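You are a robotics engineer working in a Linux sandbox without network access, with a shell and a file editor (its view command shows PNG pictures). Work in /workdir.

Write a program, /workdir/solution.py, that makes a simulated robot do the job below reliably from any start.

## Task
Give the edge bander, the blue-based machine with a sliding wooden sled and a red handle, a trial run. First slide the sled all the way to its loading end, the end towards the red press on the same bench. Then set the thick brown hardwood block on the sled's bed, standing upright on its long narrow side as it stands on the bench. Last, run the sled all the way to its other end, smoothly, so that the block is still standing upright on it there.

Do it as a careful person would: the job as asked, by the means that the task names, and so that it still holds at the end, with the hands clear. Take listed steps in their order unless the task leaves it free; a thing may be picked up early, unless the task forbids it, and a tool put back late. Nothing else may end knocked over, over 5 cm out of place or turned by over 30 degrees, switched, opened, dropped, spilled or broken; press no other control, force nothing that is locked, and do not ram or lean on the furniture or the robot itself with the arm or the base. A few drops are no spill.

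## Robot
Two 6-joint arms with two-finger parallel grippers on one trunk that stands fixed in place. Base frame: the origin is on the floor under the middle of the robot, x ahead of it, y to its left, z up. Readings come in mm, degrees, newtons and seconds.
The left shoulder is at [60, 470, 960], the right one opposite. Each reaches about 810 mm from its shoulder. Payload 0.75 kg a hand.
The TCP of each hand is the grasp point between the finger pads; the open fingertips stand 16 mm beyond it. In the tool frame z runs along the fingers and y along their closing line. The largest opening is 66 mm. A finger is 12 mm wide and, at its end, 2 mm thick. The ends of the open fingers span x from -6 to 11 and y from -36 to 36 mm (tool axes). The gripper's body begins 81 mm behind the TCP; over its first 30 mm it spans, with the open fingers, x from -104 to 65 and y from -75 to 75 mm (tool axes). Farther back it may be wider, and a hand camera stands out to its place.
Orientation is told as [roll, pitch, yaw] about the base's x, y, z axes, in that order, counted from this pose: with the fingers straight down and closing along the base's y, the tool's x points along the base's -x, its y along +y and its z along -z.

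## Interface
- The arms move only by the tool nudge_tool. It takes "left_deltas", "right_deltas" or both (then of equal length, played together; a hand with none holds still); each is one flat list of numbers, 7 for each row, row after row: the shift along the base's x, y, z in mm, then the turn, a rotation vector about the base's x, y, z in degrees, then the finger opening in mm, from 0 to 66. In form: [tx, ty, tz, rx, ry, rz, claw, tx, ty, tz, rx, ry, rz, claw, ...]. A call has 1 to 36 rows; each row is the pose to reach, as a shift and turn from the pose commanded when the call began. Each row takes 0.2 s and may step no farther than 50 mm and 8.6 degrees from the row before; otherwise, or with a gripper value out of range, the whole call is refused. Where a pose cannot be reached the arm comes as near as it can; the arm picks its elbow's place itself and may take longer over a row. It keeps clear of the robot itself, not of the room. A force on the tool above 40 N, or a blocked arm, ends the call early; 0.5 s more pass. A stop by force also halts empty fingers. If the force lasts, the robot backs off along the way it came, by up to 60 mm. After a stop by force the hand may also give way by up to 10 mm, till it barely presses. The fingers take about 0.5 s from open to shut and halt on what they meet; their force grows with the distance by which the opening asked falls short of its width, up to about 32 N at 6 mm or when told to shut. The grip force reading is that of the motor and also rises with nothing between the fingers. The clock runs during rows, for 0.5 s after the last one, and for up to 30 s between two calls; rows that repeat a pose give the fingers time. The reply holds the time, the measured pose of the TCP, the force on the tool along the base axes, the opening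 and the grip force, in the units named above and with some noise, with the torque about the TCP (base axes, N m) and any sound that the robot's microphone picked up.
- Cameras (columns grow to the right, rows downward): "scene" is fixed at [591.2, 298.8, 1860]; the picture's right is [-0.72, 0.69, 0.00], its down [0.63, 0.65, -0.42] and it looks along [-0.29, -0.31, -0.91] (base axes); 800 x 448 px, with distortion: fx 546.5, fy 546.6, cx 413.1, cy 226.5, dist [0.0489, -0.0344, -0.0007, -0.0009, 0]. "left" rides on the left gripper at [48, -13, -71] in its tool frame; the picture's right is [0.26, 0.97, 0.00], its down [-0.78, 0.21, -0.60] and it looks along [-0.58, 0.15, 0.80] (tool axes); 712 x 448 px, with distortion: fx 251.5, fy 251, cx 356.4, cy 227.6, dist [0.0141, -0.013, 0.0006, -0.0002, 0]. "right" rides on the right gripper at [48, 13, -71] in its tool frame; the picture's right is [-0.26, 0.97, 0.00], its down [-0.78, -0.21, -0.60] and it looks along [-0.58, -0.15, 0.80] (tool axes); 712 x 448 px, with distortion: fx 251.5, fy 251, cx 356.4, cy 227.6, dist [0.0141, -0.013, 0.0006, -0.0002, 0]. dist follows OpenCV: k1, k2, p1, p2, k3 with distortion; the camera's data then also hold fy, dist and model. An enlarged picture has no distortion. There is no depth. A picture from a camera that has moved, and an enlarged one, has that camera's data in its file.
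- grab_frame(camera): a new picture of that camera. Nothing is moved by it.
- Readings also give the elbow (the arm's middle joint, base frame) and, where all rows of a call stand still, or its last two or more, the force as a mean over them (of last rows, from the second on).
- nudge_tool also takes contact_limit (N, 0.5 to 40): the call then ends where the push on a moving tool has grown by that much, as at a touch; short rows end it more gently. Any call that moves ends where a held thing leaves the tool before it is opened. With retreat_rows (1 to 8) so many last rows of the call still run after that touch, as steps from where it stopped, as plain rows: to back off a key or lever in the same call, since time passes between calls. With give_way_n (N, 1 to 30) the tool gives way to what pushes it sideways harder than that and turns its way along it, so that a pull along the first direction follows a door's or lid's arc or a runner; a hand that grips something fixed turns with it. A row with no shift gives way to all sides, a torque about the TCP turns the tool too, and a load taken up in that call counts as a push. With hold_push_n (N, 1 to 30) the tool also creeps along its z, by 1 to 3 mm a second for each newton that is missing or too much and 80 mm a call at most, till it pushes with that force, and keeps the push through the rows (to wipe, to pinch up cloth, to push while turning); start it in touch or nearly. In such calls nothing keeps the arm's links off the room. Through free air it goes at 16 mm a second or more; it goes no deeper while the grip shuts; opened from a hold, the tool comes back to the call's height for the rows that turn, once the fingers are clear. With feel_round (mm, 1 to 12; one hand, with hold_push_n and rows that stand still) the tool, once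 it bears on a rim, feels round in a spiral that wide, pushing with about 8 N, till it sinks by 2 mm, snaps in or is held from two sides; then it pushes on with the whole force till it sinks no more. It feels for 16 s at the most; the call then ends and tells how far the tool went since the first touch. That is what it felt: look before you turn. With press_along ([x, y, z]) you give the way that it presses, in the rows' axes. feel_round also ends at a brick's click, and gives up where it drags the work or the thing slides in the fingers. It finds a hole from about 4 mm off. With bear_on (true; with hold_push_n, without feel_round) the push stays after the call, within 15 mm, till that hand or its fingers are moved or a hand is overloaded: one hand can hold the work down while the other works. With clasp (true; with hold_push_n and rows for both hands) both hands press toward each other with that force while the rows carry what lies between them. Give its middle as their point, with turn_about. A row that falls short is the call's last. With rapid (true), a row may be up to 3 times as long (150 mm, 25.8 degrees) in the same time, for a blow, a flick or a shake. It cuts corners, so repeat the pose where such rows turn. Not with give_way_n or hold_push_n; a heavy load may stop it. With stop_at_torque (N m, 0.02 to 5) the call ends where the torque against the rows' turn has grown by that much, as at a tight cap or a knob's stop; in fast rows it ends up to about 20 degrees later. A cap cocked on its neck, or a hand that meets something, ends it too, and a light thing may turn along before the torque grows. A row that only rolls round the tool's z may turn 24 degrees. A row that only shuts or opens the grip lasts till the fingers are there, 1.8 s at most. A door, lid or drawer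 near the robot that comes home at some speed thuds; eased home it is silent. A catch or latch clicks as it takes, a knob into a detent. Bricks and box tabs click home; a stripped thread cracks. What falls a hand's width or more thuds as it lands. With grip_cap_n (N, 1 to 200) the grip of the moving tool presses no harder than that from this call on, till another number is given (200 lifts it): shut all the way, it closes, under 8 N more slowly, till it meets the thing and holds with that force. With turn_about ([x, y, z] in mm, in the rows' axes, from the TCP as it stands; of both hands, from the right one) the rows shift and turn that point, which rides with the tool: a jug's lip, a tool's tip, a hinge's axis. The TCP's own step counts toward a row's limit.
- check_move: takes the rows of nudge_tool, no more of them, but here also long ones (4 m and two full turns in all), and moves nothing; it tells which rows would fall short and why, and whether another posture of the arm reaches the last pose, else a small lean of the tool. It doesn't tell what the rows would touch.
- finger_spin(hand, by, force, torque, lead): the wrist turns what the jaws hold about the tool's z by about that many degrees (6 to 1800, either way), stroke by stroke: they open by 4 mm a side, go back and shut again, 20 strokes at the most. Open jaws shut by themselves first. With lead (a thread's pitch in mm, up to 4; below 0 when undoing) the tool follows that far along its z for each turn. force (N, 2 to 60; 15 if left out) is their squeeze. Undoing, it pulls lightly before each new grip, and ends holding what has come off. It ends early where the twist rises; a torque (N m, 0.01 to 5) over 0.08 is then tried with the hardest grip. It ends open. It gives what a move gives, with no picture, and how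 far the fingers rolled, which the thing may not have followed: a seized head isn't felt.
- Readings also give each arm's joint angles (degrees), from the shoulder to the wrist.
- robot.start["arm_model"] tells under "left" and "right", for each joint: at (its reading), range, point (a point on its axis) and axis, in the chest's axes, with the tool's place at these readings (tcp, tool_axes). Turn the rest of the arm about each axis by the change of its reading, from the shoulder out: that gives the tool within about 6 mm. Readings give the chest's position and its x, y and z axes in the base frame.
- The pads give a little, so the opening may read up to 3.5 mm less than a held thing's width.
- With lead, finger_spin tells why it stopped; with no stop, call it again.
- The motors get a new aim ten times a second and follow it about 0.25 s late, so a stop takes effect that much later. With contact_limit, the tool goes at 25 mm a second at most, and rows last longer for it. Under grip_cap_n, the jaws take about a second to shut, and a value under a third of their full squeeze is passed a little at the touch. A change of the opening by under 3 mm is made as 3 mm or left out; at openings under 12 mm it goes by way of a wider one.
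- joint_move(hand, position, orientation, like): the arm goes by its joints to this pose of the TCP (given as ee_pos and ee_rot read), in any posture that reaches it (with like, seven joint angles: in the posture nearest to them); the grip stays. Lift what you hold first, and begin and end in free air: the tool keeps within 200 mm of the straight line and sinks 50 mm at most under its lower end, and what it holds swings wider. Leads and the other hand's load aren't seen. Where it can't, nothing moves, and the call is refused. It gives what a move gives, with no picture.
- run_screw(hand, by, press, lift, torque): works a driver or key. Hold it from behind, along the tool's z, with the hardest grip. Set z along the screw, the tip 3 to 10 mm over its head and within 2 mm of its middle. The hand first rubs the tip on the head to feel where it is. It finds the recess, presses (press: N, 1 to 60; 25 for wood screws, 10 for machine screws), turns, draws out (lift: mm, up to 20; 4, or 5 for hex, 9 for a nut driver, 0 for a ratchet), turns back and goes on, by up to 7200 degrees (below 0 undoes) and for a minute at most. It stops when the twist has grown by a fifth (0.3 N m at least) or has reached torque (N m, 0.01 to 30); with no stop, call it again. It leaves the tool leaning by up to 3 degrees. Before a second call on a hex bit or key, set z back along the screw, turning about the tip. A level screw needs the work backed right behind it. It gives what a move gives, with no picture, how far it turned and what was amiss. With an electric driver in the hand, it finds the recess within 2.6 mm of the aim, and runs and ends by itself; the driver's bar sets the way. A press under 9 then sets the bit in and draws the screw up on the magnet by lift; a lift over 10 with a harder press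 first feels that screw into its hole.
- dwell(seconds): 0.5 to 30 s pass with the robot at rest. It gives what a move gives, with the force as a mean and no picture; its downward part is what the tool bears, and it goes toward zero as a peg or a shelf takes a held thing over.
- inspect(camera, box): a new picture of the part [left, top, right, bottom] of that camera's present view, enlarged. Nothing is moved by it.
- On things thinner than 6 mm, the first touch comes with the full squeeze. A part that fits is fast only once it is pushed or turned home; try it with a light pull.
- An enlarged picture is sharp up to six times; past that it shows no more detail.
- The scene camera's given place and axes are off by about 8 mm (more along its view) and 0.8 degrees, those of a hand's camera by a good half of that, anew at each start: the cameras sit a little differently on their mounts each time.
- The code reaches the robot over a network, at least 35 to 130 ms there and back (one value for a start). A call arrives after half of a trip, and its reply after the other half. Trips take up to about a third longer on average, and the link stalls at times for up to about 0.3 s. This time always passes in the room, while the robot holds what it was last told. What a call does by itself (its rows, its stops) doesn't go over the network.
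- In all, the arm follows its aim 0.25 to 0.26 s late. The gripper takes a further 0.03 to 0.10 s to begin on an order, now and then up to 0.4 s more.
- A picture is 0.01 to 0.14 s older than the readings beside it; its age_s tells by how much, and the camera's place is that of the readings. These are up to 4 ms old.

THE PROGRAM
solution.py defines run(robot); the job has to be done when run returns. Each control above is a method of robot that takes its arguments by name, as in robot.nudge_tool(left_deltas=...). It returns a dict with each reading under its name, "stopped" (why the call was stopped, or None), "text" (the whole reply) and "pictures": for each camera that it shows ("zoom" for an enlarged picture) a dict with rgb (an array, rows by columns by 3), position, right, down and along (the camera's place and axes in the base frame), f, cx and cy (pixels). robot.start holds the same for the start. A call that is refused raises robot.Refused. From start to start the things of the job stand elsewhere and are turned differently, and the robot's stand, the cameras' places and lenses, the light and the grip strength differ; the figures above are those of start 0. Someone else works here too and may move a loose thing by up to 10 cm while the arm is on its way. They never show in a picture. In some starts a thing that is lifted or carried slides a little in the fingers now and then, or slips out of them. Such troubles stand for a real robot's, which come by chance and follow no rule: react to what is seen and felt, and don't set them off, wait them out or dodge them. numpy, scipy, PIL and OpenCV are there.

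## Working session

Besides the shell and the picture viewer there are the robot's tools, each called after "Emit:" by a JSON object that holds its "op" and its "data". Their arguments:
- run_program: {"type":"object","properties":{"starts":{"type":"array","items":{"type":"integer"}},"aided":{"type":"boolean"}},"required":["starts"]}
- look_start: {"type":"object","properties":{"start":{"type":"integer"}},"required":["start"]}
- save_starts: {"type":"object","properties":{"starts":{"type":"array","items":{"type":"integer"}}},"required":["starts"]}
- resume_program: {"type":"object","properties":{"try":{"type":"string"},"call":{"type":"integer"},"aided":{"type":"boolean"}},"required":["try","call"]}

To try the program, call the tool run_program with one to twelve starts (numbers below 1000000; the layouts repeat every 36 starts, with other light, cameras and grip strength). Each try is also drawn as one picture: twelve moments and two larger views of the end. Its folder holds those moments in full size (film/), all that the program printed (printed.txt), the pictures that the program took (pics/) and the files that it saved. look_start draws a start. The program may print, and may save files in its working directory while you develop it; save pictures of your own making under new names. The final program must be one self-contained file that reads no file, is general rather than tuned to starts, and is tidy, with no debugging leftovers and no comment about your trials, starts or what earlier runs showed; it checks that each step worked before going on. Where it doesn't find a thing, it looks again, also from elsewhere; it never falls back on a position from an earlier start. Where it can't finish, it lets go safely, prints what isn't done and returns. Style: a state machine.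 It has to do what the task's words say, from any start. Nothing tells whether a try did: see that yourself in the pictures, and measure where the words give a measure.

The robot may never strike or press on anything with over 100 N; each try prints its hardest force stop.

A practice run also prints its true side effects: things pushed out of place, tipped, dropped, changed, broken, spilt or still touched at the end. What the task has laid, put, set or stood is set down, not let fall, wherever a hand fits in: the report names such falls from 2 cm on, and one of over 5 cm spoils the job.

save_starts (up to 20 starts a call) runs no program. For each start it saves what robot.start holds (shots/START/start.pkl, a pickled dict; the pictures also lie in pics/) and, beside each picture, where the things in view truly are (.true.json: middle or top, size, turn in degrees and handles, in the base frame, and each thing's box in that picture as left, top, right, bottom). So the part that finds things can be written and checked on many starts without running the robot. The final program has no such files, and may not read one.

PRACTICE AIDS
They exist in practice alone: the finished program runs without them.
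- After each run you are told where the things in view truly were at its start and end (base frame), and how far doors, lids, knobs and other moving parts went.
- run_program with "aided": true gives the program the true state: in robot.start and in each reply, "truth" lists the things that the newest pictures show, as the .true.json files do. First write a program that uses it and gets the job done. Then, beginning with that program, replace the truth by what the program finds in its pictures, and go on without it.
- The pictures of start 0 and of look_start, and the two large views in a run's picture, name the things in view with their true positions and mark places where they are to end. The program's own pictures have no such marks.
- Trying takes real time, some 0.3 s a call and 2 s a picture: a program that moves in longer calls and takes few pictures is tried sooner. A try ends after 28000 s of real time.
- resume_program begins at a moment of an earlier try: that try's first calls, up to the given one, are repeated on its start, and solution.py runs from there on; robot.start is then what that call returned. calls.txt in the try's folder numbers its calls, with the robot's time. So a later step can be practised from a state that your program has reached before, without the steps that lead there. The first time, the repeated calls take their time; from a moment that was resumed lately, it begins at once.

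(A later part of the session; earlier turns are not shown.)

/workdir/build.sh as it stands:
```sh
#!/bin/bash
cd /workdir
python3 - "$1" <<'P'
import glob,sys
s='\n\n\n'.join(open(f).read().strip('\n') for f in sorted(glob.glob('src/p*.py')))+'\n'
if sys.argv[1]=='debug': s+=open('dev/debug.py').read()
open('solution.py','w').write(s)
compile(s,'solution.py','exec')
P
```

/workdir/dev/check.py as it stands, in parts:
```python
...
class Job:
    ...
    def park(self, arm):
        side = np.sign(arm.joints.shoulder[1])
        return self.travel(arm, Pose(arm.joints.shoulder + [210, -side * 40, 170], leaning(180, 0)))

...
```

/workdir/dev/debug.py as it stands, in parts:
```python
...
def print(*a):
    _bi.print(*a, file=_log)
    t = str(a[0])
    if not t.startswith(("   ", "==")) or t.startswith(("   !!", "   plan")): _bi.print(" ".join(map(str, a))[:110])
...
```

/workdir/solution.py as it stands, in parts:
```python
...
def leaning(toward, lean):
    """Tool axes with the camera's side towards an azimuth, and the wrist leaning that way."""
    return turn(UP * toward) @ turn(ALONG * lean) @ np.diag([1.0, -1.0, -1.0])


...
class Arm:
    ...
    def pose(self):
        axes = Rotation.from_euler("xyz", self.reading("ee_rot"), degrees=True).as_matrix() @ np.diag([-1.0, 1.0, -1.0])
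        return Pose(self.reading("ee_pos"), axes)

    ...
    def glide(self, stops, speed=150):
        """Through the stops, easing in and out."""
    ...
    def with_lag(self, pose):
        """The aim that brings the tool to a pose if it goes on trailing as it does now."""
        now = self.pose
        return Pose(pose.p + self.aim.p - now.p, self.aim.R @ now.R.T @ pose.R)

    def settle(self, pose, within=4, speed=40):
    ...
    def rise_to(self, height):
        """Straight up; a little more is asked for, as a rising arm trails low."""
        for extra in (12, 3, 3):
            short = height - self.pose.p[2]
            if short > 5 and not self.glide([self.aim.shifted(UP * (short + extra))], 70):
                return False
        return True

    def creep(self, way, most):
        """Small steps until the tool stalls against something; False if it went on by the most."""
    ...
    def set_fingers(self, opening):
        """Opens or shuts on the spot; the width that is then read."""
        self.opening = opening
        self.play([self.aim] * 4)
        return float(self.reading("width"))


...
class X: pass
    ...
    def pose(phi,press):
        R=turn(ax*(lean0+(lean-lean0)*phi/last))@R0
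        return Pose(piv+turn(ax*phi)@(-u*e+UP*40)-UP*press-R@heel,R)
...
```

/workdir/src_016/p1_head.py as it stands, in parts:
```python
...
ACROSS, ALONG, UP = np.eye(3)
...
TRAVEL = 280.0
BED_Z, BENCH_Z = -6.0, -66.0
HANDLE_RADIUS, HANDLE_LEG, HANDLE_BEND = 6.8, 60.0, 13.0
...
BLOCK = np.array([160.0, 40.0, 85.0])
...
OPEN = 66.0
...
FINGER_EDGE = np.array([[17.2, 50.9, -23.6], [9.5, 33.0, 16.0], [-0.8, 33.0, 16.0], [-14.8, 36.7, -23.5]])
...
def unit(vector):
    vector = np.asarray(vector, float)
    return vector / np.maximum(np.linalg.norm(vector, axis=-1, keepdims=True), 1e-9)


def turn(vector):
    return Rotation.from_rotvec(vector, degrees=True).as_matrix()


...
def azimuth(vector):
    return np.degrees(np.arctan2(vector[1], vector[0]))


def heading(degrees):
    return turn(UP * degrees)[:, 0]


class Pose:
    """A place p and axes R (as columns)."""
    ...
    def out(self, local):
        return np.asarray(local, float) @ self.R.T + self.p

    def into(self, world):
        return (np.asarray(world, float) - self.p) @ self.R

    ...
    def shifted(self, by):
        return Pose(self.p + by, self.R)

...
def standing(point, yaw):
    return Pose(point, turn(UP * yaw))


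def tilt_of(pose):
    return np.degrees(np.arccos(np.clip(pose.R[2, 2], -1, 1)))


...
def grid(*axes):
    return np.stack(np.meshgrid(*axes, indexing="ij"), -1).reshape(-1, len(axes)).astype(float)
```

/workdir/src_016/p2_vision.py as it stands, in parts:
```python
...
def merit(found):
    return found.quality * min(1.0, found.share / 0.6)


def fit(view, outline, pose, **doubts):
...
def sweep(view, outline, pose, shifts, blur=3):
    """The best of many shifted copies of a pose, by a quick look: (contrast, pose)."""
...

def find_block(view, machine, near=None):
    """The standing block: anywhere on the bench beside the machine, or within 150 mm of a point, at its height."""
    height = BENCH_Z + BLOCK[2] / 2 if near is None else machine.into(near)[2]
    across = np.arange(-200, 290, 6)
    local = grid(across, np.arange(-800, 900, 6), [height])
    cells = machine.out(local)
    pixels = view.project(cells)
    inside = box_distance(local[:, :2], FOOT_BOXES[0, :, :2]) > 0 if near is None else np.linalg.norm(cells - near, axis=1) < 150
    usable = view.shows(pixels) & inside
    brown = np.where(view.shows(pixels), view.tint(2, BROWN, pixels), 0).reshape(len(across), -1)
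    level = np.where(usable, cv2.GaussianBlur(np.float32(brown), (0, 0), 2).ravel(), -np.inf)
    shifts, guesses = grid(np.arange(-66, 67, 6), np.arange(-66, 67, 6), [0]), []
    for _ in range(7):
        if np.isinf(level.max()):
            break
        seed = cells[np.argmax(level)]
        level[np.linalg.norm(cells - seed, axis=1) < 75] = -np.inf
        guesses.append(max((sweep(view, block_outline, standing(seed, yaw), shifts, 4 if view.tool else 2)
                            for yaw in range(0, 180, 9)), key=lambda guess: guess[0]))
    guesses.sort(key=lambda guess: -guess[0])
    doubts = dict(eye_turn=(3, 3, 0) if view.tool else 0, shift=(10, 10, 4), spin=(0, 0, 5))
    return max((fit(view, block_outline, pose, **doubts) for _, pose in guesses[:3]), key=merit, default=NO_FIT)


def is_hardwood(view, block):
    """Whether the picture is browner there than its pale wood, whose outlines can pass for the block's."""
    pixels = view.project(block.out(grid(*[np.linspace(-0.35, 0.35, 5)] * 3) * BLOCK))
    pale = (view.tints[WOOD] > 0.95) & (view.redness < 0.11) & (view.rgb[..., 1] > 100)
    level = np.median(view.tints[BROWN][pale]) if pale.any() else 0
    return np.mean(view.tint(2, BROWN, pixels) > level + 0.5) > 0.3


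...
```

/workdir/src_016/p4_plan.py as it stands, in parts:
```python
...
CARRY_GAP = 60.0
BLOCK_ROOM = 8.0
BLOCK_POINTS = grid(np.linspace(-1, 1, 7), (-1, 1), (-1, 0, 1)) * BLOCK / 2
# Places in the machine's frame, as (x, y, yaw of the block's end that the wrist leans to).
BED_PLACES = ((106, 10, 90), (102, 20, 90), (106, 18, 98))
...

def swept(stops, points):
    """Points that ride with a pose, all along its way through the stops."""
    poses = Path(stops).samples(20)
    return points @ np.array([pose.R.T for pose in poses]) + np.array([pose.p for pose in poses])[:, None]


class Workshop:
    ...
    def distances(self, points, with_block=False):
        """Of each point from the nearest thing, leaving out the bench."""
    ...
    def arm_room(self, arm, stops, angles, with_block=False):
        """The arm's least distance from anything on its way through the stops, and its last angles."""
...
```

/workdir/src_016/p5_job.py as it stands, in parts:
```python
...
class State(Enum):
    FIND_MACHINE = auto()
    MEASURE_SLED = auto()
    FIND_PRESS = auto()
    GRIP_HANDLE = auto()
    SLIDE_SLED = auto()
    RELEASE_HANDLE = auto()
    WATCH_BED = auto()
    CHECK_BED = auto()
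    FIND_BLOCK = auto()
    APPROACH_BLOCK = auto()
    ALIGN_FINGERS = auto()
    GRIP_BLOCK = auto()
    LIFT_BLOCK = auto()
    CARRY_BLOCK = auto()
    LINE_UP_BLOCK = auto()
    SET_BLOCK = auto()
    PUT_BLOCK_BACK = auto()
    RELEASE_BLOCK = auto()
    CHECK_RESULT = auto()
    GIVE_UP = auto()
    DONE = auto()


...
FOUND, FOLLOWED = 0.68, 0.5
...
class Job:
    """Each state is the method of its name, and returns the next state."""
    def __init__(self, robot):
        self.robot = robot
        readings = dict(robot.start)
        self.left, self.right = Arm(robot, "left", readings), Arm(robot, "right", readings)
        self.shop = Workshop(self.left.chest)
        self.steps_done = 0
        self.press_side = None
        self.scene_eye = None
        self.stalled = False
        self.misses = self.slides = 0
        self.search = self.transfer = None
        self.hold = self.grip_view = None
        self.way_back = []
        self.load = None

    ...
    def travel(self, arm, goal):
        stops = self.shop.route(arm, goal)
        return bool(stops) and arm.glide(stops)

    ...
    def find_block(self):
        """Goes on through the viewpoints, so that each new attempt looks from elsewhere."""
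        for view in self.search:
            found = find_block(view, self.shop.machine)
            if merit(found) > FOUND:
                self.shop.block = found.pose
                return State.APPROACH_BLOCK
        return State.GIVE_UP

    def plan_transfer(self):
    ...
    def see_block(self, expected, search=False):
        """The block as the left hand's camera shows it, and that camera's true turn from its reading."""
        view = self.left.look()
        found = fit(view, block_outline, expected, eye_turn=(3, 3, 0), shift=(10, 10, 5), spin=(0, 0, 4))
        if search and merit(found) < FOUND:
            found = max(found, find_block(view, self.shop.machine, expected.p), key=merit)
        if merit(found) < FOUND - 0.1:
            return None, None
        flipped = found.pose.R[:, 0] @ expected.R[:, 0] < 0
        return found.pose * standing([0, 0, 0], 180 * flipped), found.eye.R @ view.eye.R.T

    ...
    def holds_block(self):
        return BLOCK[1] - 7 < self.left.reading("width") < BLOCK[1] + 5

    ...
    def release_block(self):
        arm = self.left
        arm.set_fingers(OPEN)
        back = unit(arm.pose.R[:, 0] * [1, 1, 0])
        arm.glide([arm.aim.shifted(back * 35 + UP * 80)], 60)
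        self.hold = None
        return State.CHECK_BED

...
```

```bash
cd /workdir && python3 - <<'P'
import re
def sub(f,a,b):
    s=open(f).read(); assert s.count(a)==1,(f,a,s.count(a)); open(f,'w').write(s.replace(a,b))
sub('src/p1_head.py','BED_Z, BENCH_Z = -6.0, -66.0','BED_Z, BENCH_Z, BENCH_EDGE = -6.0, -66.0, -97.0')
sub('src/p2_vision.py','''def find_block(view, machine, near=None):
    """The standing block: anywhere on the bench beside the machine, or within 150 mm of a point, at its height."""
''','''def block_doubts(fallen):
    """A fallen block may have come to rest on the edge of something."""
    return dict(shift=(10, 5, 10), spin=(5, 5, 3)) if fallen else dict(shift=(10, 10, 4), spin=(0, 0, 5))


def find_block(view, machine, near=None, fallen=False):
    """The block: anywhere on the bench beside the machine, or within 150 mm of a point, at its height."""
''')
sub('src/p2_vision.py','''        guesses.append(max((sweep(view, block_outline, standing(seed, yaw), shifts, 4 if view.tool else 2)
                            for yaw in range(0, 180, 9)), key=lambda guess: guess[0]))
    guesses.sort(key=lambda guess: -guess[0])
    doubts = dict(eye_turn=(3, 3, 0) if view.tool else 0, shift=(10, 10, 4), spin=(0, 0, 5))
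''','''        poses = [Pose(seed, turn(UP * yaw) @ turn(ACROSS * 90 * fallen)) for yaw in range(0, 180, 9)]
        guesses.append(max((sweep(view, block_outline, pose, shifts, 4 if view.tool else 2) for pose in poses),
                           key=lambda guess: guess[0]))
    guesses.sort(key=lambda guess: -guess[0])
    doubts = dict(eye_turn=(3, 3, 0) if view.tool else 0, **block_doubts(fallen))
''')
sub('src/p4_plan.py','''def swept(stops, points):''','''def rolling_edge(block, side):
    """A fallen block's frame for rolling it up: on one of its lower long edges, with x away from it."""
    way = side * block.R[:, 2]
    return standing(block.p + way * BLOCK[2] / 2 - block.R[:, 1] * BLOCK[1] / 2, azimuth(way))


def rolling_stops(facing, lean):
    """The tool's poses in that frame: a look, over the upper edge, the fingertips' arc round the lower one, away."""
    level, arc = leaning(facing, 0), []
    heel = min(FINGER_EDGE[1:3] * [1, 0, 1], key=lambda corner: level[0] @ corner)
    for part in np.linspace(0, 1, 8):
        axes = turn(ALONG * lean * part) @ level
        arc.append(Pose(turn(ALONG * ROLL_ANGLE * part) @ [-ROLL_INSET, 0, BLOCK[1]] - axes @ heel, axes))
    look = Pose(np.array([-BLOCK[2] / 2, 0, 110]) + 40 * heading(facing), level)
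    return [look, arc[0].shifted(UP * 15), *arc, arc[-1] * Pose(-UP * 100)]


def swept(stops, points):''')
sub('src/p4_plan.py','''BLOCK_ROOM = 8.0
''','''BLOCK_ROOM = 8.0
ROLL_ANGLE, ROLL_INSET = 76.0, 9.5
''')
s=open('src/p4_plan.py').read().rstrip('\n')+'''

    def rolls(self, arm, stood):
        """Clear ways to roll the fallen block up, as (side, stops); first towards the spot where it stood."""
        back = 1 if self.block.R[:, 2] @ (stood - self.block.p) > 0 else -1
        for side, lean, facing in product((back, -back), (36, 26, 18), (0, 180)):
            edge, stops = rolling_edge(self.block, side), rolling_stops(facing, lean)
            foot = edge.out(grid([0, BLOCK[1] / 2], np.linspace(-0.5, 0.5, 5) * BLOCK[0], [5]))
            if self.distances(foot).min() < 0 or self.machine.into(foot)[5:, 0].mean() < BENCH_EDGE + 12:
                continue
            work = [edge * stop for stop in stops]
            angles = self.arm_room(arm, [arm.pose, Pose(work[0].p, leaning(180, 10)), work[0]], arm.angles)[1]
            if angles is not None and self.arm_room(arm, work, angles)[0] > 5:
                yield side, stops
'''
open('src/p4_plan.py','w').write(s)
f='src/p5_job.py'
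sub(f,'''    APPROACH_BLOCK = auto()
''','''    RAISE_BLOCK = auto()
    APPROACH_BLOCK = auto()
''')
sub(f,'''        self.search = self.transfer = None
''','''        self.search = self.transfer = self.stood = None
''')
sub(f,'''        for view in self.search:
            found = find_block(view, self.shop.machine)
            if merit(found) > FOUND:
                self.shop.block = found.pose
                return State.APPROACH_BLOCK
        return State.GIVE_UP
''','''        shop = self.shop
        for view in self.search:
            found = find_block(view, shop.machine)
            if merit(found) > FOUND:
                shop.block, self.stood = found.pose, found.pose.p
                return State.APPROACH_BLOCK
            if self.stood is not None:
                near = np.r_[self.stood[:2], shop.machine.p[2] + BENCH_Z + BLOCK[1] / 2]
                found = find_block(view, shop.machine, near, fallen=True)
                if merit(found) > FOUND and is_hardwood(view, found.pose):
                    shop.block = found.pose
                    return State.RAISE_BLOCK
        return State.GIVE_UP

    def raise_block(self):
        """Rolls a fallen block up again: the fingertips press on the edge of its upper face, and draw it over."""
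        arm = self.left
        side, stops = next(self.shop.rolls(arm, self.stood), (None, None))
        arrived = stops and self.travel(arm, rolling_edge(self.shop.block, side) * stops[0])
        seen, bias = self.see_block(self.shop.block) if arrived else (None, None)
        if not seen:
            return State.FIND_BLOCK
        over, *arc, away = (Pose(stop.p, bias.T @ stop.R) for stop in map(rolling_edge(seen, side).__mul__, stops[1:]))
        if arm.glide([arm.with_lag(over)], 60) and arm.settle(over, within=2.5) and arm.glide([arm.with_lag(arc[0])], 30):
            arm.creep(-UP, 15)
            lag, easing = arm.aim.p - arc[0].p, np.linspace(-4, 6, len(arc))
            arm.glide([stop.shifted(lag + UP * ease) for stop, ease in zip(arc, easing)], 15)
        arm.glide([away], 50)
        return State.CHECK_BED
''')
sub(f,'''        found = fit(view, block_outline, expected, eye_turn=(3, 3, 0), shift=(10, 10, 5), spin=(0, 0, 4))
''','''        found = fit(view, block_outline, expected, eye_turn=(3, 3, 0), **block_doubts(tilt_of(expected) > 45))
''')
sub(f,'''        arm.set_fingers(OPEN)
        back = unit(arm.pose.R[:, 0] * [1, 1, 0])
''','''        arm.set_fingers(OPEN)
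        back, self.stood = unit(arm.pose.R[:, 0] * [1, 1, 0]), arm.pose.p
''')
P
cat > dev/topple.py <<'E'


# test injection: on the first lift, roll the held block and let it go so that it topples
_lift = Job.lift_block
def _lift2(s):
    if getattr(s, "toppled", False): return _lift(s)
    s.toppled = True; a = s.left; b = s.transfer.block
    m = s.shop.machine; u = b.R[:, 1]
    def room(sg):
        pts = (b.shifted(u * sg * 62)).out(grid([-80, 0, 80], [-42, 42], [-30]))
        return min(s.shop.distances(pts).min(), m.into(pts)[:, 0].min() + 97 + 15, 40)
    sg = max((1, -1), key=room)
    a.rise_to(a.pose.p[2] + 25)
    if not s.holds_block(): return State.RELEASE_BLOCK
    T = turn(np.cross(UP, u * sg) * 33); piv = b.p + UP * -20; home = a.aim
    a.glide([Pose(piv + T @ (a.aim.p - piv), T @ a.aim.R).shifted(-UP * 8)], 60)
    a.set_fingers(OPEN); a.glide([a.aim * Pose(-UP * 70)], 60); a.glide([home.shifted(UP * 50)], 80)
    print("injected topple, room %.0f" % room(sg))
    return State.RELEASE_BLOCK
Job.lift_block = _lift2
E
./build.sh debug && cat dev/topple.py >> solution.py && python3 -c "compile(open('solution.py').read(),'s','exec')"; cat dev/carry.py
```

```text
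import sys,re
for d in sys.argv[1:]:
    o=''; on=False; last=None; n=''
    for l in open(d+'/log.txt'):
        if l.startswith('=='):
            n=l.split()[1]
            if n in('CHECK_BED','CHECK_RESULT'): on=True
            if n=='GRIP_HANDLE': on=False
            if on: o+=' |'+(n[:4] if n[:4]!='CHEC' else 'CH'+n[6:8])
        if not on: continue
        if '!!' in l: o+=' !!'+('SLIP' if 'left the tool' in l else '')
        if 'plan None' in l: o+=' NOPLAN'
        m=re.search(r'uncovered (\S+)',l)
        if m: o+=' U'+m[1]
        m=re.search(r' L n=.*? p=\[(.*?)\] lag=\[(.*?)\]',l)
        if m and n[:4] in('LINE','SET_','PUT_'): o+='.'
        m=re.search(r'held \[(.*?)\] yaw \S+ tilt (\d+) dz (\S+)',l)
        if m and n[:4] in('CARR','LIFT','PUT_'): o+='(h%.0f,t%s,dz%s)'%(float(m[1].split(',')[2])-892.5,m[2],m[3])
        m=re.search(r'TRUE block \[(.*?)\] yaw (\S+) tilt (\d+)',l)
        if m and n[:4] in('LINE','SET_','CHEC'): o+=' <T%.0f t%s'%(float(m[1].split(',')[2])-952.5,m[3])
        if m and n[:4] in('FIND','APPR','ALIG') and m[0]!=last: o+=' B(%s|%s|%s)'%(m[1].replace('.0','').replace(' ',''),m[2][:-2],m[3]); last=m[0]
        m=re.search(r'fit block.* q=(\S+).*p=\[(.*?)\].*tilt=(\S+) d=\[(.*?)\]',l)
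        if m and n[:4] in('LINE','SET_'): o+=' S%.0f q%s>'%(float(m[2].split()[2])-952.5,m[1][2:])
        if m and n[:4] in('CHEC','FIND'): o+=' q'+m[1][1:].replace('.00','1')
        if m and n[:4] in('APPR','ALIG'): o+=' d%.0fq%s'%(sum(float(x)**2 for x in m[4].replace('-',' -').split())**.5,m[1][2:])
    print(d[5:],o,'\n')
```

Emit:
{"op": "run_program", "data": {"starts": [6,9,18,22], "aided": true}}

```text
start 6: the program ran to its end; ended at 286 s after 140 calls; force stops 1, the hardest at 40 N; side effects: none; picture: runs/027_start6/film.png
truly, at the start (base frame, mm): bander sled middle [546.0, -127.0, 909.0], slid to 120.0 (shut 0.0, open 280.0); hardwood block middle [458.0, 280.0, 892.0], turned 92.0 degrees; bander sled bed top [574.0, -133.0, 910.0], turned -90.0 degrees; teak moulding piece middle [434.0, -620.0, 864.0], turned -90.0 degrees
truly, at the end (base frame, mm): bander sled middle [546.0, -287.0, 909.0], slid to 280.0 (shut 0.0, open 280.0); hardwood block middle [548.0, -273.0, 953.0], turned 96.0 degrees; bander sled bed top [574.0, -293.0, 910.0], turned -90.0 degrees; press heater switch middle [522.0, 505.0, 915.0], turned to -24.0 degrees (shut -24.0, open 24.0); teak moulding piece middle [434.0, -620.0, 864.0], turned -90.0 degrees; glue brush middle [404.0, 720.0, 858.0], turned -90.0 degrees; glue heat dial middle [672.0, -395.0, 950.0], turned to -0.0 degrees (shut 0.0, open 120.0)
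truly, parts that move: bander sled slides from 0 (shut) to 280 (open) mm: 120 at the start, -0 to 280 on the way, 280 at the end; glue heat dial turns from 0 (shut) to 120 (open) degrees: -0 at the start, -0 to -0 on the way, -0 at the end; bander heater switch turns from -24 (shut) to 24 (open) degrees: -24 at the start, -24 to -24 on the way, -24 at the end; glue roller turns from 0 (shut) to 360 (open) degrees: -0 at the start, -0 to -0 on the way, -0 at the end; glue roller arm slides from 0 (shut) to 30 (open) mm: -0 at the start, -0 to -0 on the way, -0 at the end; press heater switch turns from -24 (shut) to 24 (open) degrees: -24 at the start, -24 to -24 on the way, -24 at the end; press wheel turns from 0 (shut) to 1080 (open) degrees: 0 at the start, 0 to 0 on the way, 0 at the end; press platen slides from 0 (shut) to 60 (open) mm: 0 at the start, 0 to 0 on the way, 0 at the end
   !! t=31 stopped in row 4 (right hand): the force on the tool passed its limit at 40 N (the readings are fro
   plan a=91 lean 0 tgt [-15.  285.  -23.5] gate [-15.  285.   36.5] g[15.  16.5]
   !! t=88 None | ['left hand out of reach, approached as far as the arm can: row 2 (row 2: joint 5 at its end
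injected topple, room 21
   plan a=94 lean 0 tgt [-15.  285.  -23.5] gate [ 20.  290.   36.5] g[15.  16.5]
   plan a=88 lean 60 tgt [106.   18.   36.5] gate [106.   18.   96.5] g[15.  16.5]
Done.

start 9: the program ran to its end; ended at 236 s after 110 calls; force stops 0; side effects: none; picture: runs/027_start9/film.png
truly, at the start (base frame, mm): bander sled middle [546.0, -127.0, 909.0], slid to 120.0 (shut 0.0, open 280.0); hardwood block middle [411.0, 216.0, 892.0], turned 72.0 degrees; bander sled bed top [574.0, -133.0, 910.0], turned -90.0 degrees; glue roller middle [650.0, -162.0, 936.0], turned to -0.0 degrees (shut 0.0, open 360.0); glue roller arm middle [672.0, -162.0, 967.0], slid to -0.0 (shut 0.0, open 30.0); bander heater switch middle [672.0, -318.0, 955.0], turned to -24.0 degrees (shut -24.0, open 24.0); glue heat dial middle [672.0, -395.0, 950.0], turned to -0.0 degrees (shut 0.0, open 120.0)
truly, at the end (base frame, mm): bander sled middle [546.0, -287.0, 909.0], slid to 280.0 (shut 0.0, open 280.0); hardwood block middle [545.0, -276.0, 953.0], turned 96.0 degrees; press heater switch middle [522.0, 505.0, 915.0], turned to -24.0 degrees (shut -24.0, open 24.0); teak moulding piece middle [434.0, -620.0, 864.0], turned -90.0 degrees; glue brush middle [404.0, 720.0, 858.0], turned -90.0 degrees; glue heat dial middle [672.0, -395.0, 950.0], turned to -0.0 degrees (shut 0.0, open 120.0); bander heater switch middle [672.0, -318.0, 955.0], turned to -24.0 degrees (shut -24.0, open 24.0)
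truly, parts that move: bander sled slides from 0 (shut) to 280 (open) mm: 120 at the start, -0 to 280 on the way, 280 at the end; glue roller turns from 0 (shut) to 360 (open) degrees: -0 at the start, -0 to -0 on the way, -0 at the end; glue roller arm slides from 0 (shut) to 30 (open) mm: -0 at the start, -0 to -0 on the way, -0 at the end; bander heater switch turns from -24 (shut) to 24 (open) degrees: -24 at the start, -24 to -24 on the way, -24 at the end; glue heat dial turns from 0 (shut) to 120 (open) degrees: -0 at the start, -0 to -0 on the way, -0 at the end; press heater switch turns from -24 (shut) to 24 (open) degrees: -24 at the start, -24 to -24 on the way, -24 at the end; press wheel turns from 0 (shut) to 1080 (open) degrees: 0 at the start, 0 to 0 on the way, 0 at the end; press platen slides from 0 (shut) to 60 (open) mm: 0 at the start, 0 to 0 on the way, 0 at the end
   plan a=72 lean 60 tgt [106.   18.   36.5] gate [106.   18.   96.5] g[15.  16.5]
injected topple, room -1
   plan a=69 lean 60 tgt [106.   18.   36.5] gate [106.   18.   96.5] g[15.  16.5]
Done.

start 18: the program ran to its end; ended at 225 s after 107 calls; force stops 2, the hardest at 40 N; side effects: none; picture: runs/027_start18/film.png
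truly, at the start (base frame, mm): bander sled middle [496.0, -177.0, 909.0], slid to 120.0 (shut 0.0, open 280.0); hardwood block middle [436.0, 246.0, 892.0], turned -96.0 degrees; bander sled bed top [524.0, -183.0, 910.0], turned -90.0 degrees; glue roller middle [600.0, -212.0, 936.0], turned to -0.0 degrees (shut 0.0, open 360.0); glue roller arm middle [622.0, -212.0, 967.0], slid to -0.0 (shut 0.0, open 30.0); bander heater switch middle [622.0, -368.0, 955.0], turned to -24.0 degrees (shut -24.0, open 24.0); glue heat dial middle [622.0, -445.0, 950.0], turned to -0.0 degrees (shut 0.0, open 120.0)
truly, at the end (base frame, mm): bander sled middle [496.0, -337.0, 909.0], slid to 280.0 (shut 0.0, open 280.0); hardwood block middle [496.0, -323.0, 953.0], turned 96.0 degrees; bander sled bed top [524.0, -343.0, 910.0], turned -90.0 degrees; press heater switch middle [472.0, 455.0, 915.0], turned to -24.0 degrees (shut -24.0, open 24.0); teak moulding piece middle [384.0, -670.0, 864.0], turned -90.0 degrees; glue brush middle [354.0, 670.0, 858.0], turned -90.0 degrees; glue heat dial middle [622.0, -445.0, 950.0], turned to -0.0 degrees (shut 0.0, open 120.0); bander heater switch middle [622.0, -368.0, 955.0], turned to -24.0 degrees (shut -24.0, open 24.0); press wheel middle [620.0, 670.0, 1115.0], turned to 0.0 degrees (shut 0.0, open 1080.0); glue roller middle [600.0, -212.0, 936.0], turned to -0.0 degrees (shut 0.0, open 360.0); press platen middle [604.0, 670.0, 970.0], slid to 0.0 (shut 0.0, open 60.0); glue roller arm middle [622.0, -212.0, 967.0], slid to -0.0 (shut 0.0, open 30.0)
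truly, parts that move: bander sled slides from 0 (shut) to 280 (open) mm: 120 at the start, -0 to 280 on the way, 280 at the end; glue roller turns from 0 (shut) to 360 (open) degrees: -0 at the start, -0 to -0 on the way, -0 at the end; glue roller arm slides from 0 (shut) to 30 (open) mm: -0 at the start, -0 to -0 on the way, -0 at the end; bander heater switch turns from -24 (shut) to 24 (open) degrees: -24 at the start, -24 to -24 on the way, -24 at the end; glue heat dial turns from 0 (shut) to 120 (open) degrees: -0 at the start, -0 to -0 on the way, -0 at the end; press heater switch turns from -24 (shut) to 24 (open) degrees: -24 at the start, -24 to -24 on the way, -24 at the end; press wheel turns from 0 (shut) to 1080 (open) degrees: 0 at the start, 0 to 0 on the way, 0 at the end; press platen slides from 0 (shut) to 60 (open) mm: 0 at the start, 0 to 0 on the way, 0 at the end
   plan a=264 lean 45 tgt [106.   18.   36.5] gate [106.   18.   96.5] g[15.  16.5]
injected topple, room 36
   !! t=94 None | ['left hand out of reach, approached as far as the arm can: row 9 (row 9: joint 5 at its end
   plan a=262 lean 45 tgt [106.   18.   36.5] gate [106.   18.   96.5] g[15.  16.5]
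   !! t=154 stopped in row 6 (left hand): the force on the tool passed its limit at 40 N (the readings are fro
   !! t=158 stopped in row 7 (left hand): the force on the tool passed its limit at 40 N (the readings are fro
Done.

start 22: the program ran to its end; ended at 224 s after 105 calls; force stops 1, the hardest at 40 N; side effects: none; picture: runs/027_start22/film.png
truly, at the start (base frame, mm): bander sled middle [496.0, -127.0, 909.0], slid to 120.0 (shut 0.0, open 280.0); hardwood block middle [396.0, 312.0, 892.0], turned 109.0 degrees; bander sled bed top [524.0, -133.0, 910.0], turned -90.0 degrees; teak moulding piece middle [384.0, -620.0, 864.0], turned -90.0 degrees; glue roller middle [600.0, -162.0, 936.0], turned to -0.0 degrees (shut 0.0, open 360.0); glue roller arm middle [622.0, -162.0, 967.0], slid to -0.0 (shut 0.0, open 30.0)
truly, at the end (base frame, mm): bander sled middle [496.0, -287.0, 909.0], slid to 280.0 (shut 0.0, open 280.0); hardwood block middle [492.0, -284.0, 953.0], turned 89.0 degrees; press heater switch middle [472.0, 505.0, 915.0], turned to -24.0 degrees (shut -24.0, open 24.0); teak moulding piece middle [384.0, -620.0, 864.0], turned -90.0 degrees; glue heat dial middle [622.0, -395.0, 950.0], turned to -0.0 degrees (shut 0.0, open 120.0); bander heater switch middle [622.0, -318.0, 955.0], turned to -24.0 degrees (shut -24.0, open 24.0); glue brush middle [354.0, 720.0, 858.0], turned -90.0 degrees; plywood core middle [603.0, 330.0, 859.0], turned -90.0 degrees
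truly, parts that move: bander sled slides from 0 (shut) to 280 (open) mm: 120 at the start, -0 to 280 on the way, 280 at the end; glue roller turns from 0 (shut) to 360 (open) degrees: -0 at the start, -0 to -0 on the way, -0 at the end; glue roller arm slides from 0 (shut) to 30 (open) mm: -0 at the start, -0 to -0 on the way, -0 at the end; glue heat dial turns from 0 (shut) to 120 (open) degrees: -0 at the start, -0 to -0 on the way, -0 at the end; bander heater switch turns from -24 (shut) to 24 (open) degrees: -24 at the start, -24 to -24 on the way, -24 at the end; press heater switch turns from -24 (shut) to 24 (open) degrees: -24 at the start, -24 to -24 on the way, -24 at the end; press platen slides from 0 (shut) to 60 (open) mm: 0 at the start, 0 to 0 on the way, 0 at the end; press wheel turns from 0 (shut) to 1080 (open) degrees: 0 at the start, 0 to 0 on the way, 0 at the end
   plan a=109 lean 50 tgt [106.   10.   36.5] gate [106.   10.   96.5] g[15.  16.5]
   !! t=88 stopped in row 7 (left hand): the force on the tool passed its limit at 40 N (the readings are from
injected topple, room 23
   plan a=107 lean 50 tgt [106.   10.   36.5] gate [106.   10.   96.5] g[15.  16.5]
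Done.
```

```bash
cd /workdir && cat > dev/raise.py <<'E'
import sys,re
for d in sys.argv[1:]:
    print('##',d); on=False; n=''
    for l in open(d+'/log.txt'):
        if l.startswith('injected'): on=True
        if l.startswith('=='):
            n=l.split()[1]
            if on and n in('FIND_BLOCK','RAISE_BLOCK','APPROACH_BLOCK','GIVE_UP'): print(l.strip())
            if on and n=='APPROACH_BLOCK': break
        if not on: continue
        if n in('FIND_BLOCK','RAISE_BLOCK') and (l.startswith('   pic') or l.startswith('   !!') or (l.startswith('   fit') and float(re.search(r'q=(\S+)',l+' q=0')[1])>0.55)): print(re.sub(r' sled \[.*','',l.rstrip())[:150])
        if n=='RAISE_BLOCK' and ' L n=' in l and '-v' in __import__('os').environ.get('V',''): print(re.sub(r' w=.*q=',' q=',l.rstrip())[:170])
E
V=-v python3 dev/raise.py runs/027*
```

```text
## runs/027_start18
== FIND_BLOCK t=98.6
   pic 16scene TRUE block [428.0, 243.0, 892.0] yaw -98.0 tilt 0
   fit block [<genexpr>] q=0.97 sh=1.00 p=[429.7 247.4 890.3] yaw=82.0 tilt=0.0 d=[ 1.4  1.  -2.8] eye=[0. 0. 0.]
   fit block [<genexpr>] q=0.98 sh=1.00 p=[429.8 247.  891. ] yaw=82.0 tilt=0.0 d=[-3.4  6.4 -2.2] eye=[0. 0. 0.]
== APPROACH_BLOCK t=98.6
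## runs/027_start22
== FIND_BLOCK t=100.3
   pic 16scene TRUE block [381.0, 308.0, 892.0] yaw 106.0 tilt 0
   fit block [<genexpr>] q=0.88 sh=1.00 p=[378.4 309.7 892.5] yaw=106.8 tilt=0.0 d=[-0.2 -0.7 -1.4] eye=[0. 0. 0.]
   fit block [<genexpr>] q=0.88 sh=1.00 p=[378.4 309.7 892.5] yaw=106.8 tilt=0.0 d=[-0.5 -1.  -1.4] eye=[0. 0. 0.]
   fit block [<genexpr>] q=0.87 sh=1.00 p=[378.4 309.7 892.6] yaw=106.8 tilt=0.0 d=[-0.7 -0.6 -1.3] eye=[0. 0. 0.]
== APPROACH_BLOCK t=100.3
## runs/027_start6
== FIND_BLOCK t=99.9
   pic 15scene TRUE block [472.0, 289.0, 892.0] yaw 94.0 tilt 0
   fit block [<genexpr>] q=0.72 sh=1.00 p=[475.3 288.3 887.1] yaw=93.7 tilt=0.0 d=[ 1.   2.8 -3.2] eye=[0. 0. 0.]
   fit block [<genexpr>] q=0.71 sh=1.00 p=[475.4 287.8 887.7] yaw=93.7 tilt=0.0 d=[-3.9  8.2 -2.6] eye=[0. 0. 0.]
   fit block [<genexpr>] q=0.72 sh=1.00 p=[475.  289.1 885.9] yaw=93.6 tilt=0.0 d=[ -0.3 -14.7  -4.5] eye=[0. 0. 0.]
== APPROACH_BLOCK t=99.9
## runs/027_start9
== FIND_BLOCK t=106.4
   pic 16scene TRUE block [421.0, 203.0, 892.0] yaw 69.0 tilt 0
   fit block [<genexpr>] q=0.85 sh=1.00 p=[420.  201.2 890. ] yaw=69.4 tilt=0.0 d=[-0.9 -1.6 -2.6] eye=[0. 0. 0.]
   fit block [<genexpr>] q=0.85 sh=1.00 p=[420.1 201.2 890. ] yaw=69.4 tilt=0.0 d=[-0.5 -1.7 -2.6] eye=[0. 0. 0.]
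== APPROACH_BLOCK t=106.4
```

```bash
cd /workdir && cat > dev/topple.py <<'E'


# test injection: at the first grip, push the block over instead
_grip = Job.grip_block
def _grip2(s):
    if getattr(s, "toppled", False): return _grip(s)
    s.toppled = True; a = s.left; b = s.transfer.block
    m = s.shop.machine; u = b.R[:, 1]
    def room(sg):
        pts = (b.shifted(u * sg * 62)).out(grid([-80, 0, 80], [-42, 42], [-30]))
        return min(s.shop.distances(pts).min(), m.into(pts)[:, 0].min() + 97 + 15, 40)
    sg = max((1, -1), key=room); home = a.aim
    a.glide([home.shifted(UP * 22)], 60)
    a.glide([home.shifted(UP * 24 + u * sg * 40), home.shifted(UP * 50 + u * sg * 62), home.shifted(UP * 75 + u * sg * 62)], 70)
    a.glide([home.shifted(UP * 75)], 80)
    print("injected topple, room %.0f" % room(sg))
    return State.RELEASE_BLOCK
Job.grip_block = _grip2
_app = Job.approach_block
def _app2(s):
    if getattr(s, "toppled", False) and STOP_AFTER: print("standing again"); s.park(s.left); return State.DONE
    return _app(s)
Job.approach_block = _app2
STOP_AFTER = True
E
./build.sh debug && cat dev/topple.py >> solution.py; awk '/== LINE_UP/,/== RELEASE_BLOCK/' runs/027_start18/log.txt | sed -e 's/ sled \[.*//' | cut -c1-190 | head -40
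```

```text
== LINE_UP_BLOCK t=149.7
   pic 23right TRUE block [494.0, -34.0, 1012.0] yaw 97.0 tilt 6
   fit
   fit block [held_block] q=0.77 sh=0.93 p=[ 499.2  -29.2 1008.6] yaw=97.4 tilt=6.3 d=[  4.8   7.1 -13.3] eye=[0. 0. 0.]
   !! t=154 stopped in row 6 (left hand): the force on the tool passed its limit at 40 N (the readings are from after the stop); the commanded pose is now the measured one | []
   t=154.1 L n=6 p=[ 494.9  -33.8 1035.4] lag=[  1.9  10.9 -20.8] r=[ 1.   1.9 -0.9] F=[ 9.5 -8.4  2.7] w=39.6 g=33.1 q=[ 42  47  32  28  68 -44] FAILED
   held [497.0, -43.0, 1012.0] yaw 97.0 tilt 6 dz 3
== SET_BLOCK t=154.1
   pic 24right TRUE block [497.0, -43.0, 1012.0] yaw 97.0 tilt 6
   fit
   fit block [held_block] q=0.73 sh=0.88 p=[ 500.6  -38.9 1009.2] yaw=97.7 tilt=6.9 d=[-0.8  0.2 -0.1] eye=[0. 0. 0.]
   !! t=158 stopped in row 7 (left hand): the force on the tool passed its limit at 40 N (the readings are from after the stop); the commanded pose is now the measured one | []
   t=158.1 L n=9 p=[495.2 -32.1 986.3] lag=[  0.3   1.7 -12.6] r=[ 1.6  1.4 -0.2] F=[-27.7  24.4  -9.9] w=39.6 g=32.8 q=[ 42  47  40  30  62 -47] FAILED
   held [495.0, -41.0, 964.0] yaw 96.0 tilt 7 dz 4
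   t=159.6 L n=4 p=[494.9 -32.3 986. ] lag=[-0.3 -0.2  2.7] r=[ 0.1  0.2 -0.1] F=[-0.4  1.1  0.9] w=39.6 g=33.1 q=[ 42  47  40  30  63 -47]
   t=161.0 L n=4 p=[495.3 -33.  983.2] lag=[ 0.1 -0.9  2.9] r=[-0.3  0.3  0.1] F=[ 13.8 -10.6   7.1] w=39.6 g=33.1 q=[ 42  47  41  30  62 -48]
   t=162.4 L n=4 p=[495.4 -32.7 976.2] lag=[ 0.2 -0.6 -1.1] r=[-0.1  0.6  0.2] F=[ 15.9 -12.8   6.3] w=39.6 g=33.1 q=[ 42  47  42  30  61 -48]
   t=163.8 L n=4 p=[495.6 -33.  975.5] lag=[ 0.4 -0.9  1.2] r=[-0.2  0.4  0.1] F=[ 16.3 -13.    9. ] w=39.6 g=33.0 q=[ 41  47  42  30  61 -48]
   t=165.2 L n=4 p=[495.9 -33.5 975.5] lag=[ 0.7 -1.4  4.2] r=[-0.5  0.5  0.1] F=[ 17.  -13.    8.3] w=39.6 g=32.8 q=[ 41  47  42  31  61 -48]
   t=166.7 L n=4 p=[496.3 -33.6 975.4] lag=[ 1.1 -1.5  7.1] r=[-0.9  0.4  0.2] F=[ 22.  -17.2  11.8] w=39.6 g=33.0 q=[ 41  47  43  31  60 -49]
   pic 25right TRUE block [496.0, -44.0, 953.0] yaw 96.0 tilt 1
   fit
   fit block [held_block] q=0.81 sh=0.98 p=[499.6 -39.  949.9] yaw=97.0 tilt=2.6 d=[-1.6 -0.6  1. ] eye=[0. 0. 0.]
== RELEASE_BLOCK t=166.7
```

Emit:
{"op": "run_program", "data": {"starts": [6,9,18,22], "aided": true}}

```text
start 6: the program ran to its end; ended at 104 s after 43 calls; force stops 0; side effects: bander sled was not taken as far as it goes; picture: runs/028_start6/film.png
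truly, at the start (base frame, mm): bander sled middle [546.0, -127.0, 909.0], slid to 120.0 (shut 0.0, open 280.0); hardwood block middle [458.0, 280.0, 892.0], turned 92.0 degrees; bander sled bed top [574.0, -133.0, 910.0], turned -90.0 degrees; teak moulding piece middle [434.0, -620.0, 864.0], turned -90.0 degrees
truly, at the end (base frame, mm): bander sled middle [546.0, -7.0, 909.0], slid to 0.0 (shut 0.0, open 280.0); hardwood block middle [472.0, 280.0, 892.0], turned 87.0 degrees; bander sled bed top [574.0, -13.0, 910.0], turned -90.0 degrees; glue roller middle [650.0, -162.0, 936.0], turned to -0.0 degrees (shut 0.0, open 360.0); glue roller arm middle [672.0, -162.0, 967.0], slid to -0.0 (shut 0.0, open 30.0); press heater switch middle [522.0, 505.0, 915.0], turned to -24.0 degrees (shut -24.0, open 24.0); bander heater switch middle [672.0, -318.0, 955.0], turned to -24.0 degrees (shut -24.0, open 24.0); glue heat dial middle [672.0, -395.0, 950.0], turned to -0.0 degrees (shut 0.0, open 120.0); glue brush middle [404.0, 720.0, 858.0], turned -90.0 degrees
truly, parts that move: bander sled slides from 0 (shut) to 280 (open) mm: 120 at the start, -0 to 120.2 on the way, 0 at the end; glue heat dial turns from 0 (shut) to 120 (open) degrees: -0 at the start, -0 to -0 on the way, -0 at the end; bander heater switch turns from -24 (shut) to 24 (open) degrees: -24 at the start, -24 to -24 on the way, -24 at the end; glue roller turns from 0 (shut) to 360 (open) degrees: -0 at the start, -0 to -0 on the way, -0 at the end; glue roller arm slides from 0 (shut) to 30 (open) mm: -0 at the start, -0 to -0 on the way, -0 at the end; press heater switch turns from -24 (shut) to 24 (open) degrees: -24 at the start, -24 to -24 on the way, -24 at the end; press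 wheel turns from 0 (shut) to 1080 (open) degrees: 0 at the start, 0 to 0 on the way, 0 at the end; press platen slides from 0 (shut) to 60 (open) mm: 0 at the start, 0 to 0 on the way, 0 at the end
   plan a=92 lean 0 tgt [-15.  285.  -23.5] gate [-15.  285.   36.5] g[15.  16.5]
injected topple, room 21
standing again
Not done: the block does not stand on the sled's bed; the sled has not been run to its other end with the bloc

start 9: the program ran to its end; ended at 809 s after 252 calls; force stops 0; side effects: vice block tipped; bander sled was not taken as far as it goes; picture: runs/028_start9/film.png
truly, at the start (base frame, mm): bander sled middle [546.0, -127.0, 909.0], slid to 120.0 (shut 0.0, open 280.0); hardwood block middle [411.0, 216.0, 892.0], turned 72.0 degrees; bander sled bed top [574.0, -133.0, 910.0], turned -90.0 degrees; glue roller middle [650.0, -162.0, 936.0], turned to -0.0 degrees (shut 0.0, open 360.0); glue roller arm middle [672.0, -162.0, 967.0], slid to -0.0 (shut 0.0, open 30.0); bander heater switch middle [672.0, -318.0, 955.0], turned to -24.0 degrees (shut -24.0, open 24.0); glue heat dial middle [672.0, -395.0, 950.0], turned to -0.0 degrees (shut 0.0, open 120.0)
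truly, at the end (base frame, mm): bander sled middle [546.0, -7.0, 909.0], slid to 0.0 (shut 0.0, open 280.0); hardwood block middle [450.0, 208.0, 892.0], turned 50.0 degrees; bander sled bed top [574.0, -13.0, 910.0], turned -90.0 degrees; press heater switch middle [522.0, 505.0, 915.0], turned to -24.0 degrees (shut -24.0, open 24.0); teak moulding piece middle [434.0, -620.0, 864.0], turned -90.0 degrees; glue brush middle [404.0, 720.0, 858.0], turned -90.0 degrees; glue heat dial middle [672.0, -395.0, 950.0], turned to -0.0 degrees (shut 0.0, open 120.0); bander heater switch middle [672.0, -318.0, 955.0], turned to -24.0 degrees (shut -24.0, open 24.0)
truly, parts that move: bander sled slides from 0 (shut) to 280 (open) mm: 120 at the start, -0 to 120.3 on the way, 0 at the end; glue roller turns from 0 (shut) to 360 (open) degrees: -0 at the start, -0 to -0 on the way, -0 at the end; glue roller arm slides from 0 (shut) to 30 (open) mm: -0 at the start, -0 to -0 on the way, -0 at the end; bander heater switch turns from -24 (shut) to 24 (open) degrees: -24 at the start, -24 to -24 on the way, -24 at the end; glue heat dial turns from 0 (shut) to 120 (open) degrees: -0 at the start, -0 to -0 on the way, -0 at the end; press heater switch turns from -24 (shut) to 24 (open) degrees: -24 at the start, -24 to -24 on the way, -24 at the end; press wheel turns from 0 (shut) to 1080 (open) degrees: 0 at the start, 0 to 0 on the way, 0 at the end; press platen slides from 0 (shut) to 60 (open) mm: 0 at the start, 0 to 0 on the way, 0 at the end
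   plan a=72 lean 60 tgt [106.   18.   36.5] gate [106.   18.   96.5] g[15.  16.5]
injected topple, room -1
Not done: the block does not stand on the sled's bed; the sled has not been run to its other end with the bloc

start 18: the program ran to its end; ended at 107 s after 47 calls; force stops 0; side effects: bander sled was not taken as far as it goes; picture: runs/028_start18/film.png
truly, at the start (base frame, mm): bander sled middle [496.0, -177.0, 909.0], slid to 120.0 (shut 0.0, open 280.0); hardwood block middle [436.0, 246.0, 892.0], turned -96.0 degrees; bander sled bed top [524.0, -183.0, 910.0], turned -90.0 degrees; glue roller middle [600.0, -212.0, 936.0], turned to -0.0 degrees (shut 0.0, open 360.0); glue roller arm middle [622.0, -212.0, 967.0], slid to -0.0 (shut 0.0, open 30.0); bander heater switch middle [622.0, -368.0, 955.0], turned to -24.0 degrees (shut -24.0, open 24.0); glue heat dial middle [622.0, -445.0, 950.0], turned to -0.0 degrees (shut 0.0, open 120.0)
truly, at the end (base frame, mm): bander sled middle [496.0, -57.0, 909.0], slid to 0.0 (shut 0.0, open 280.0); hardwood block middle [427.0, 247.0, 892.0], turned -98.0 degrees; bander sled bed top [524.0, -63.0, 910.0], turned -90.0 degrees; glue roller middle [600.0, -212.0, 936.0], turned to -0.0 degrees (shut 0.0, open 360.0); glue roller arm middle [622.0, -212.0, 967.0], slid to -0.0 (shut 0.0, open 30.0); press heater switch middle [472.0, 455.0, 915.0], turned to -24.0 degrees (shut -24.0, open 24.0); bander heater switch middle [622.0, -368.0, 955.0], turned to -24.0 degrees (shut -24.0, open 24.0); glue brush middle [354.0, 670.0, 858.0], turned -90.0 degrees; press wheel middle [620.0, 670.0, 1115.0], turned to 0.0 degrees (shut 0.0, open 1080.0); press platen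 middle [604.0, 670.0, 970.0], slid to 0.0 (shut 0.0, open 60.0)
truly, parts that move: bander sled slides from 0 (shut) to 280 (open) mm: 120 at the start, -0 to 120 on the way, 0 at the end; glue roller turns from 0 (shut) to 360 (open) degrees: -0 at the start, -0 to -0 on the way, -0 at the end; glue roller arm slides from 0 (shut) to 30 (open) mm: -0 at the start, -0 to -0 on the way, -0 at the end; bander heater switch turns from -24 (shut) to 24 (open) degrees: -24 at the start, -24 to -24 on the way, -24 at the end; glue heat dial turns from 0 (shut) to 120 (open) degrees: -0 at the start, -0 to -0 on the way, -0 at the end; press heater switch turns from -24 (shut) to 24 (open) degrees: -24 at the start, -24 to -24 on the way, -24 at the end; press wheel turns from 0 (shut) to 1080 (open) degrees: 0 at the start, 0 to 0 on the way, 0 at the end; press platen slides from 0 (shut) to 60 (open) mm: 0 at the start, 0 to 0 on the way, 0 at the end
   plan a=264 lean 45 tgt [106.   18.   36.5] gate [106.   18.   96.5] g[15.  16.5]
injected topple, room 35
   !! t=86 None | ['left hand out of reach, approached as far as the arm can: row 10 (row 10: joint 5 at its e
standing again
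Not done: the block does not stand on the sled's bed; the sled has not been run to its other end with the bloc

start 22: the program ran to its end; ended at 109 s after 46 calls; force stops 1, the hardest at 40 N; side effects: bander sled was not taken as far as it goes; picture: runs/028_start22/film.png
truly, at the start (base frame, mm): bander sled middle [496.0, -127.0, 909.0], slid to 120.0 (shut 0.0, open 280.0); hardwood block middle [396.0, 312.0, 892.0], turned 109.0 degrees; bander sled bed top [524.0, -133.0, 910.0], turned -90.0 degrees; teak moulding piece middle [384.0, -620.0, 864.0], turned -90.0 degrees; glue roller middle [600.0, -162.0, 936.0], turned to -0.0 degrees (shut 0.0, open 360.0); glue roller arm middle [622.0, -162.0, 967.0], slid to -0.0 (shut 0.0, open 30.0)
truly, at the end (base frame, mm): bander sled middle [496.0, -7.0, 909.0], slid to 0.0 (shut 0.0, open 280.0); hardwood block middle [409.0, 316.0, 892.0], turned 105.0 degrees; bander sled bed top [524.0, -13.0, 910.0], turned -90.0 degrees; glue roller middle [600.0, -162.0, 936.0], turned to -0.0 degrees (shut 0.0, open 360.0); glue roller arm middle [622.0, -162.0, 967.0], slid to -0.0 (shut 0.0, open 30.0); press heater switch middle [472.0, 505.0, 915.0], turned to -24.0 degrees (shut -24.0, open 24.0); bander heater switch middle [622.0, -318.0, 955.0], turned to -24.0 degrees (shut -24.0, open 24.0); glue heat dial middle [622.0, -395.0, 950.0], turned to -0.0 degrees (shut 0.0, open 120.0); glue brush middle [354.0, 720.0, 858.0], turned -90.0 degrees; plywood core middle [603.0, 330.0, 859.0], turned -90.0 degrees
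truly, parts that move: bander sled slides from 0 (shut) to 280 (open) mm: 120 at the start, -0 to 120 on the way, 0 at the end; glue roller turns from 0 (shut) to 360 (open) degrees: -0 at the start, -0 to -0 on the way, -0 at the end; glue roller arm slides from 0 (shut) to 30 (open) mm: -0 at the start, -0 to -0 on the way, -0 at the end; glue heat dial turns from 0 (shut) to 120 (open) degrees: -0 at the start, -0 to -0 on the way, -0 at the end; bander heater switch turns from -24 (shut) to 24 (open) degrees: -24 at the start, -24 to -24 on the way, -24 at the end; press heater switch turns from -24 (shut) to 24 (open) degrees: -24 at the start, -24 to -24 on the way, -24 at the end; press platen slides from 0 (shut) to 60 (open) mm: 0 at the start, 0 to 0 on the way, 0 at the end; press wheel turns from 0 (shut) to 1080 (open) degrees: 0 at the start, 0 to 0 on the way, 0 at the end
   plan a=109 lean 50 tgt [106.   10.   36.5] gate [106.   10.   96.5] g[15.  16.5]
   !! t=81 stopped in row 9 (left hand): the force on the tool passed its limit at 40 N (the readings are from
injected topple, room 23
standing again
Not done: the block does not stand on the sled's bed; the sled has not been run to its other end with the bloc
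```

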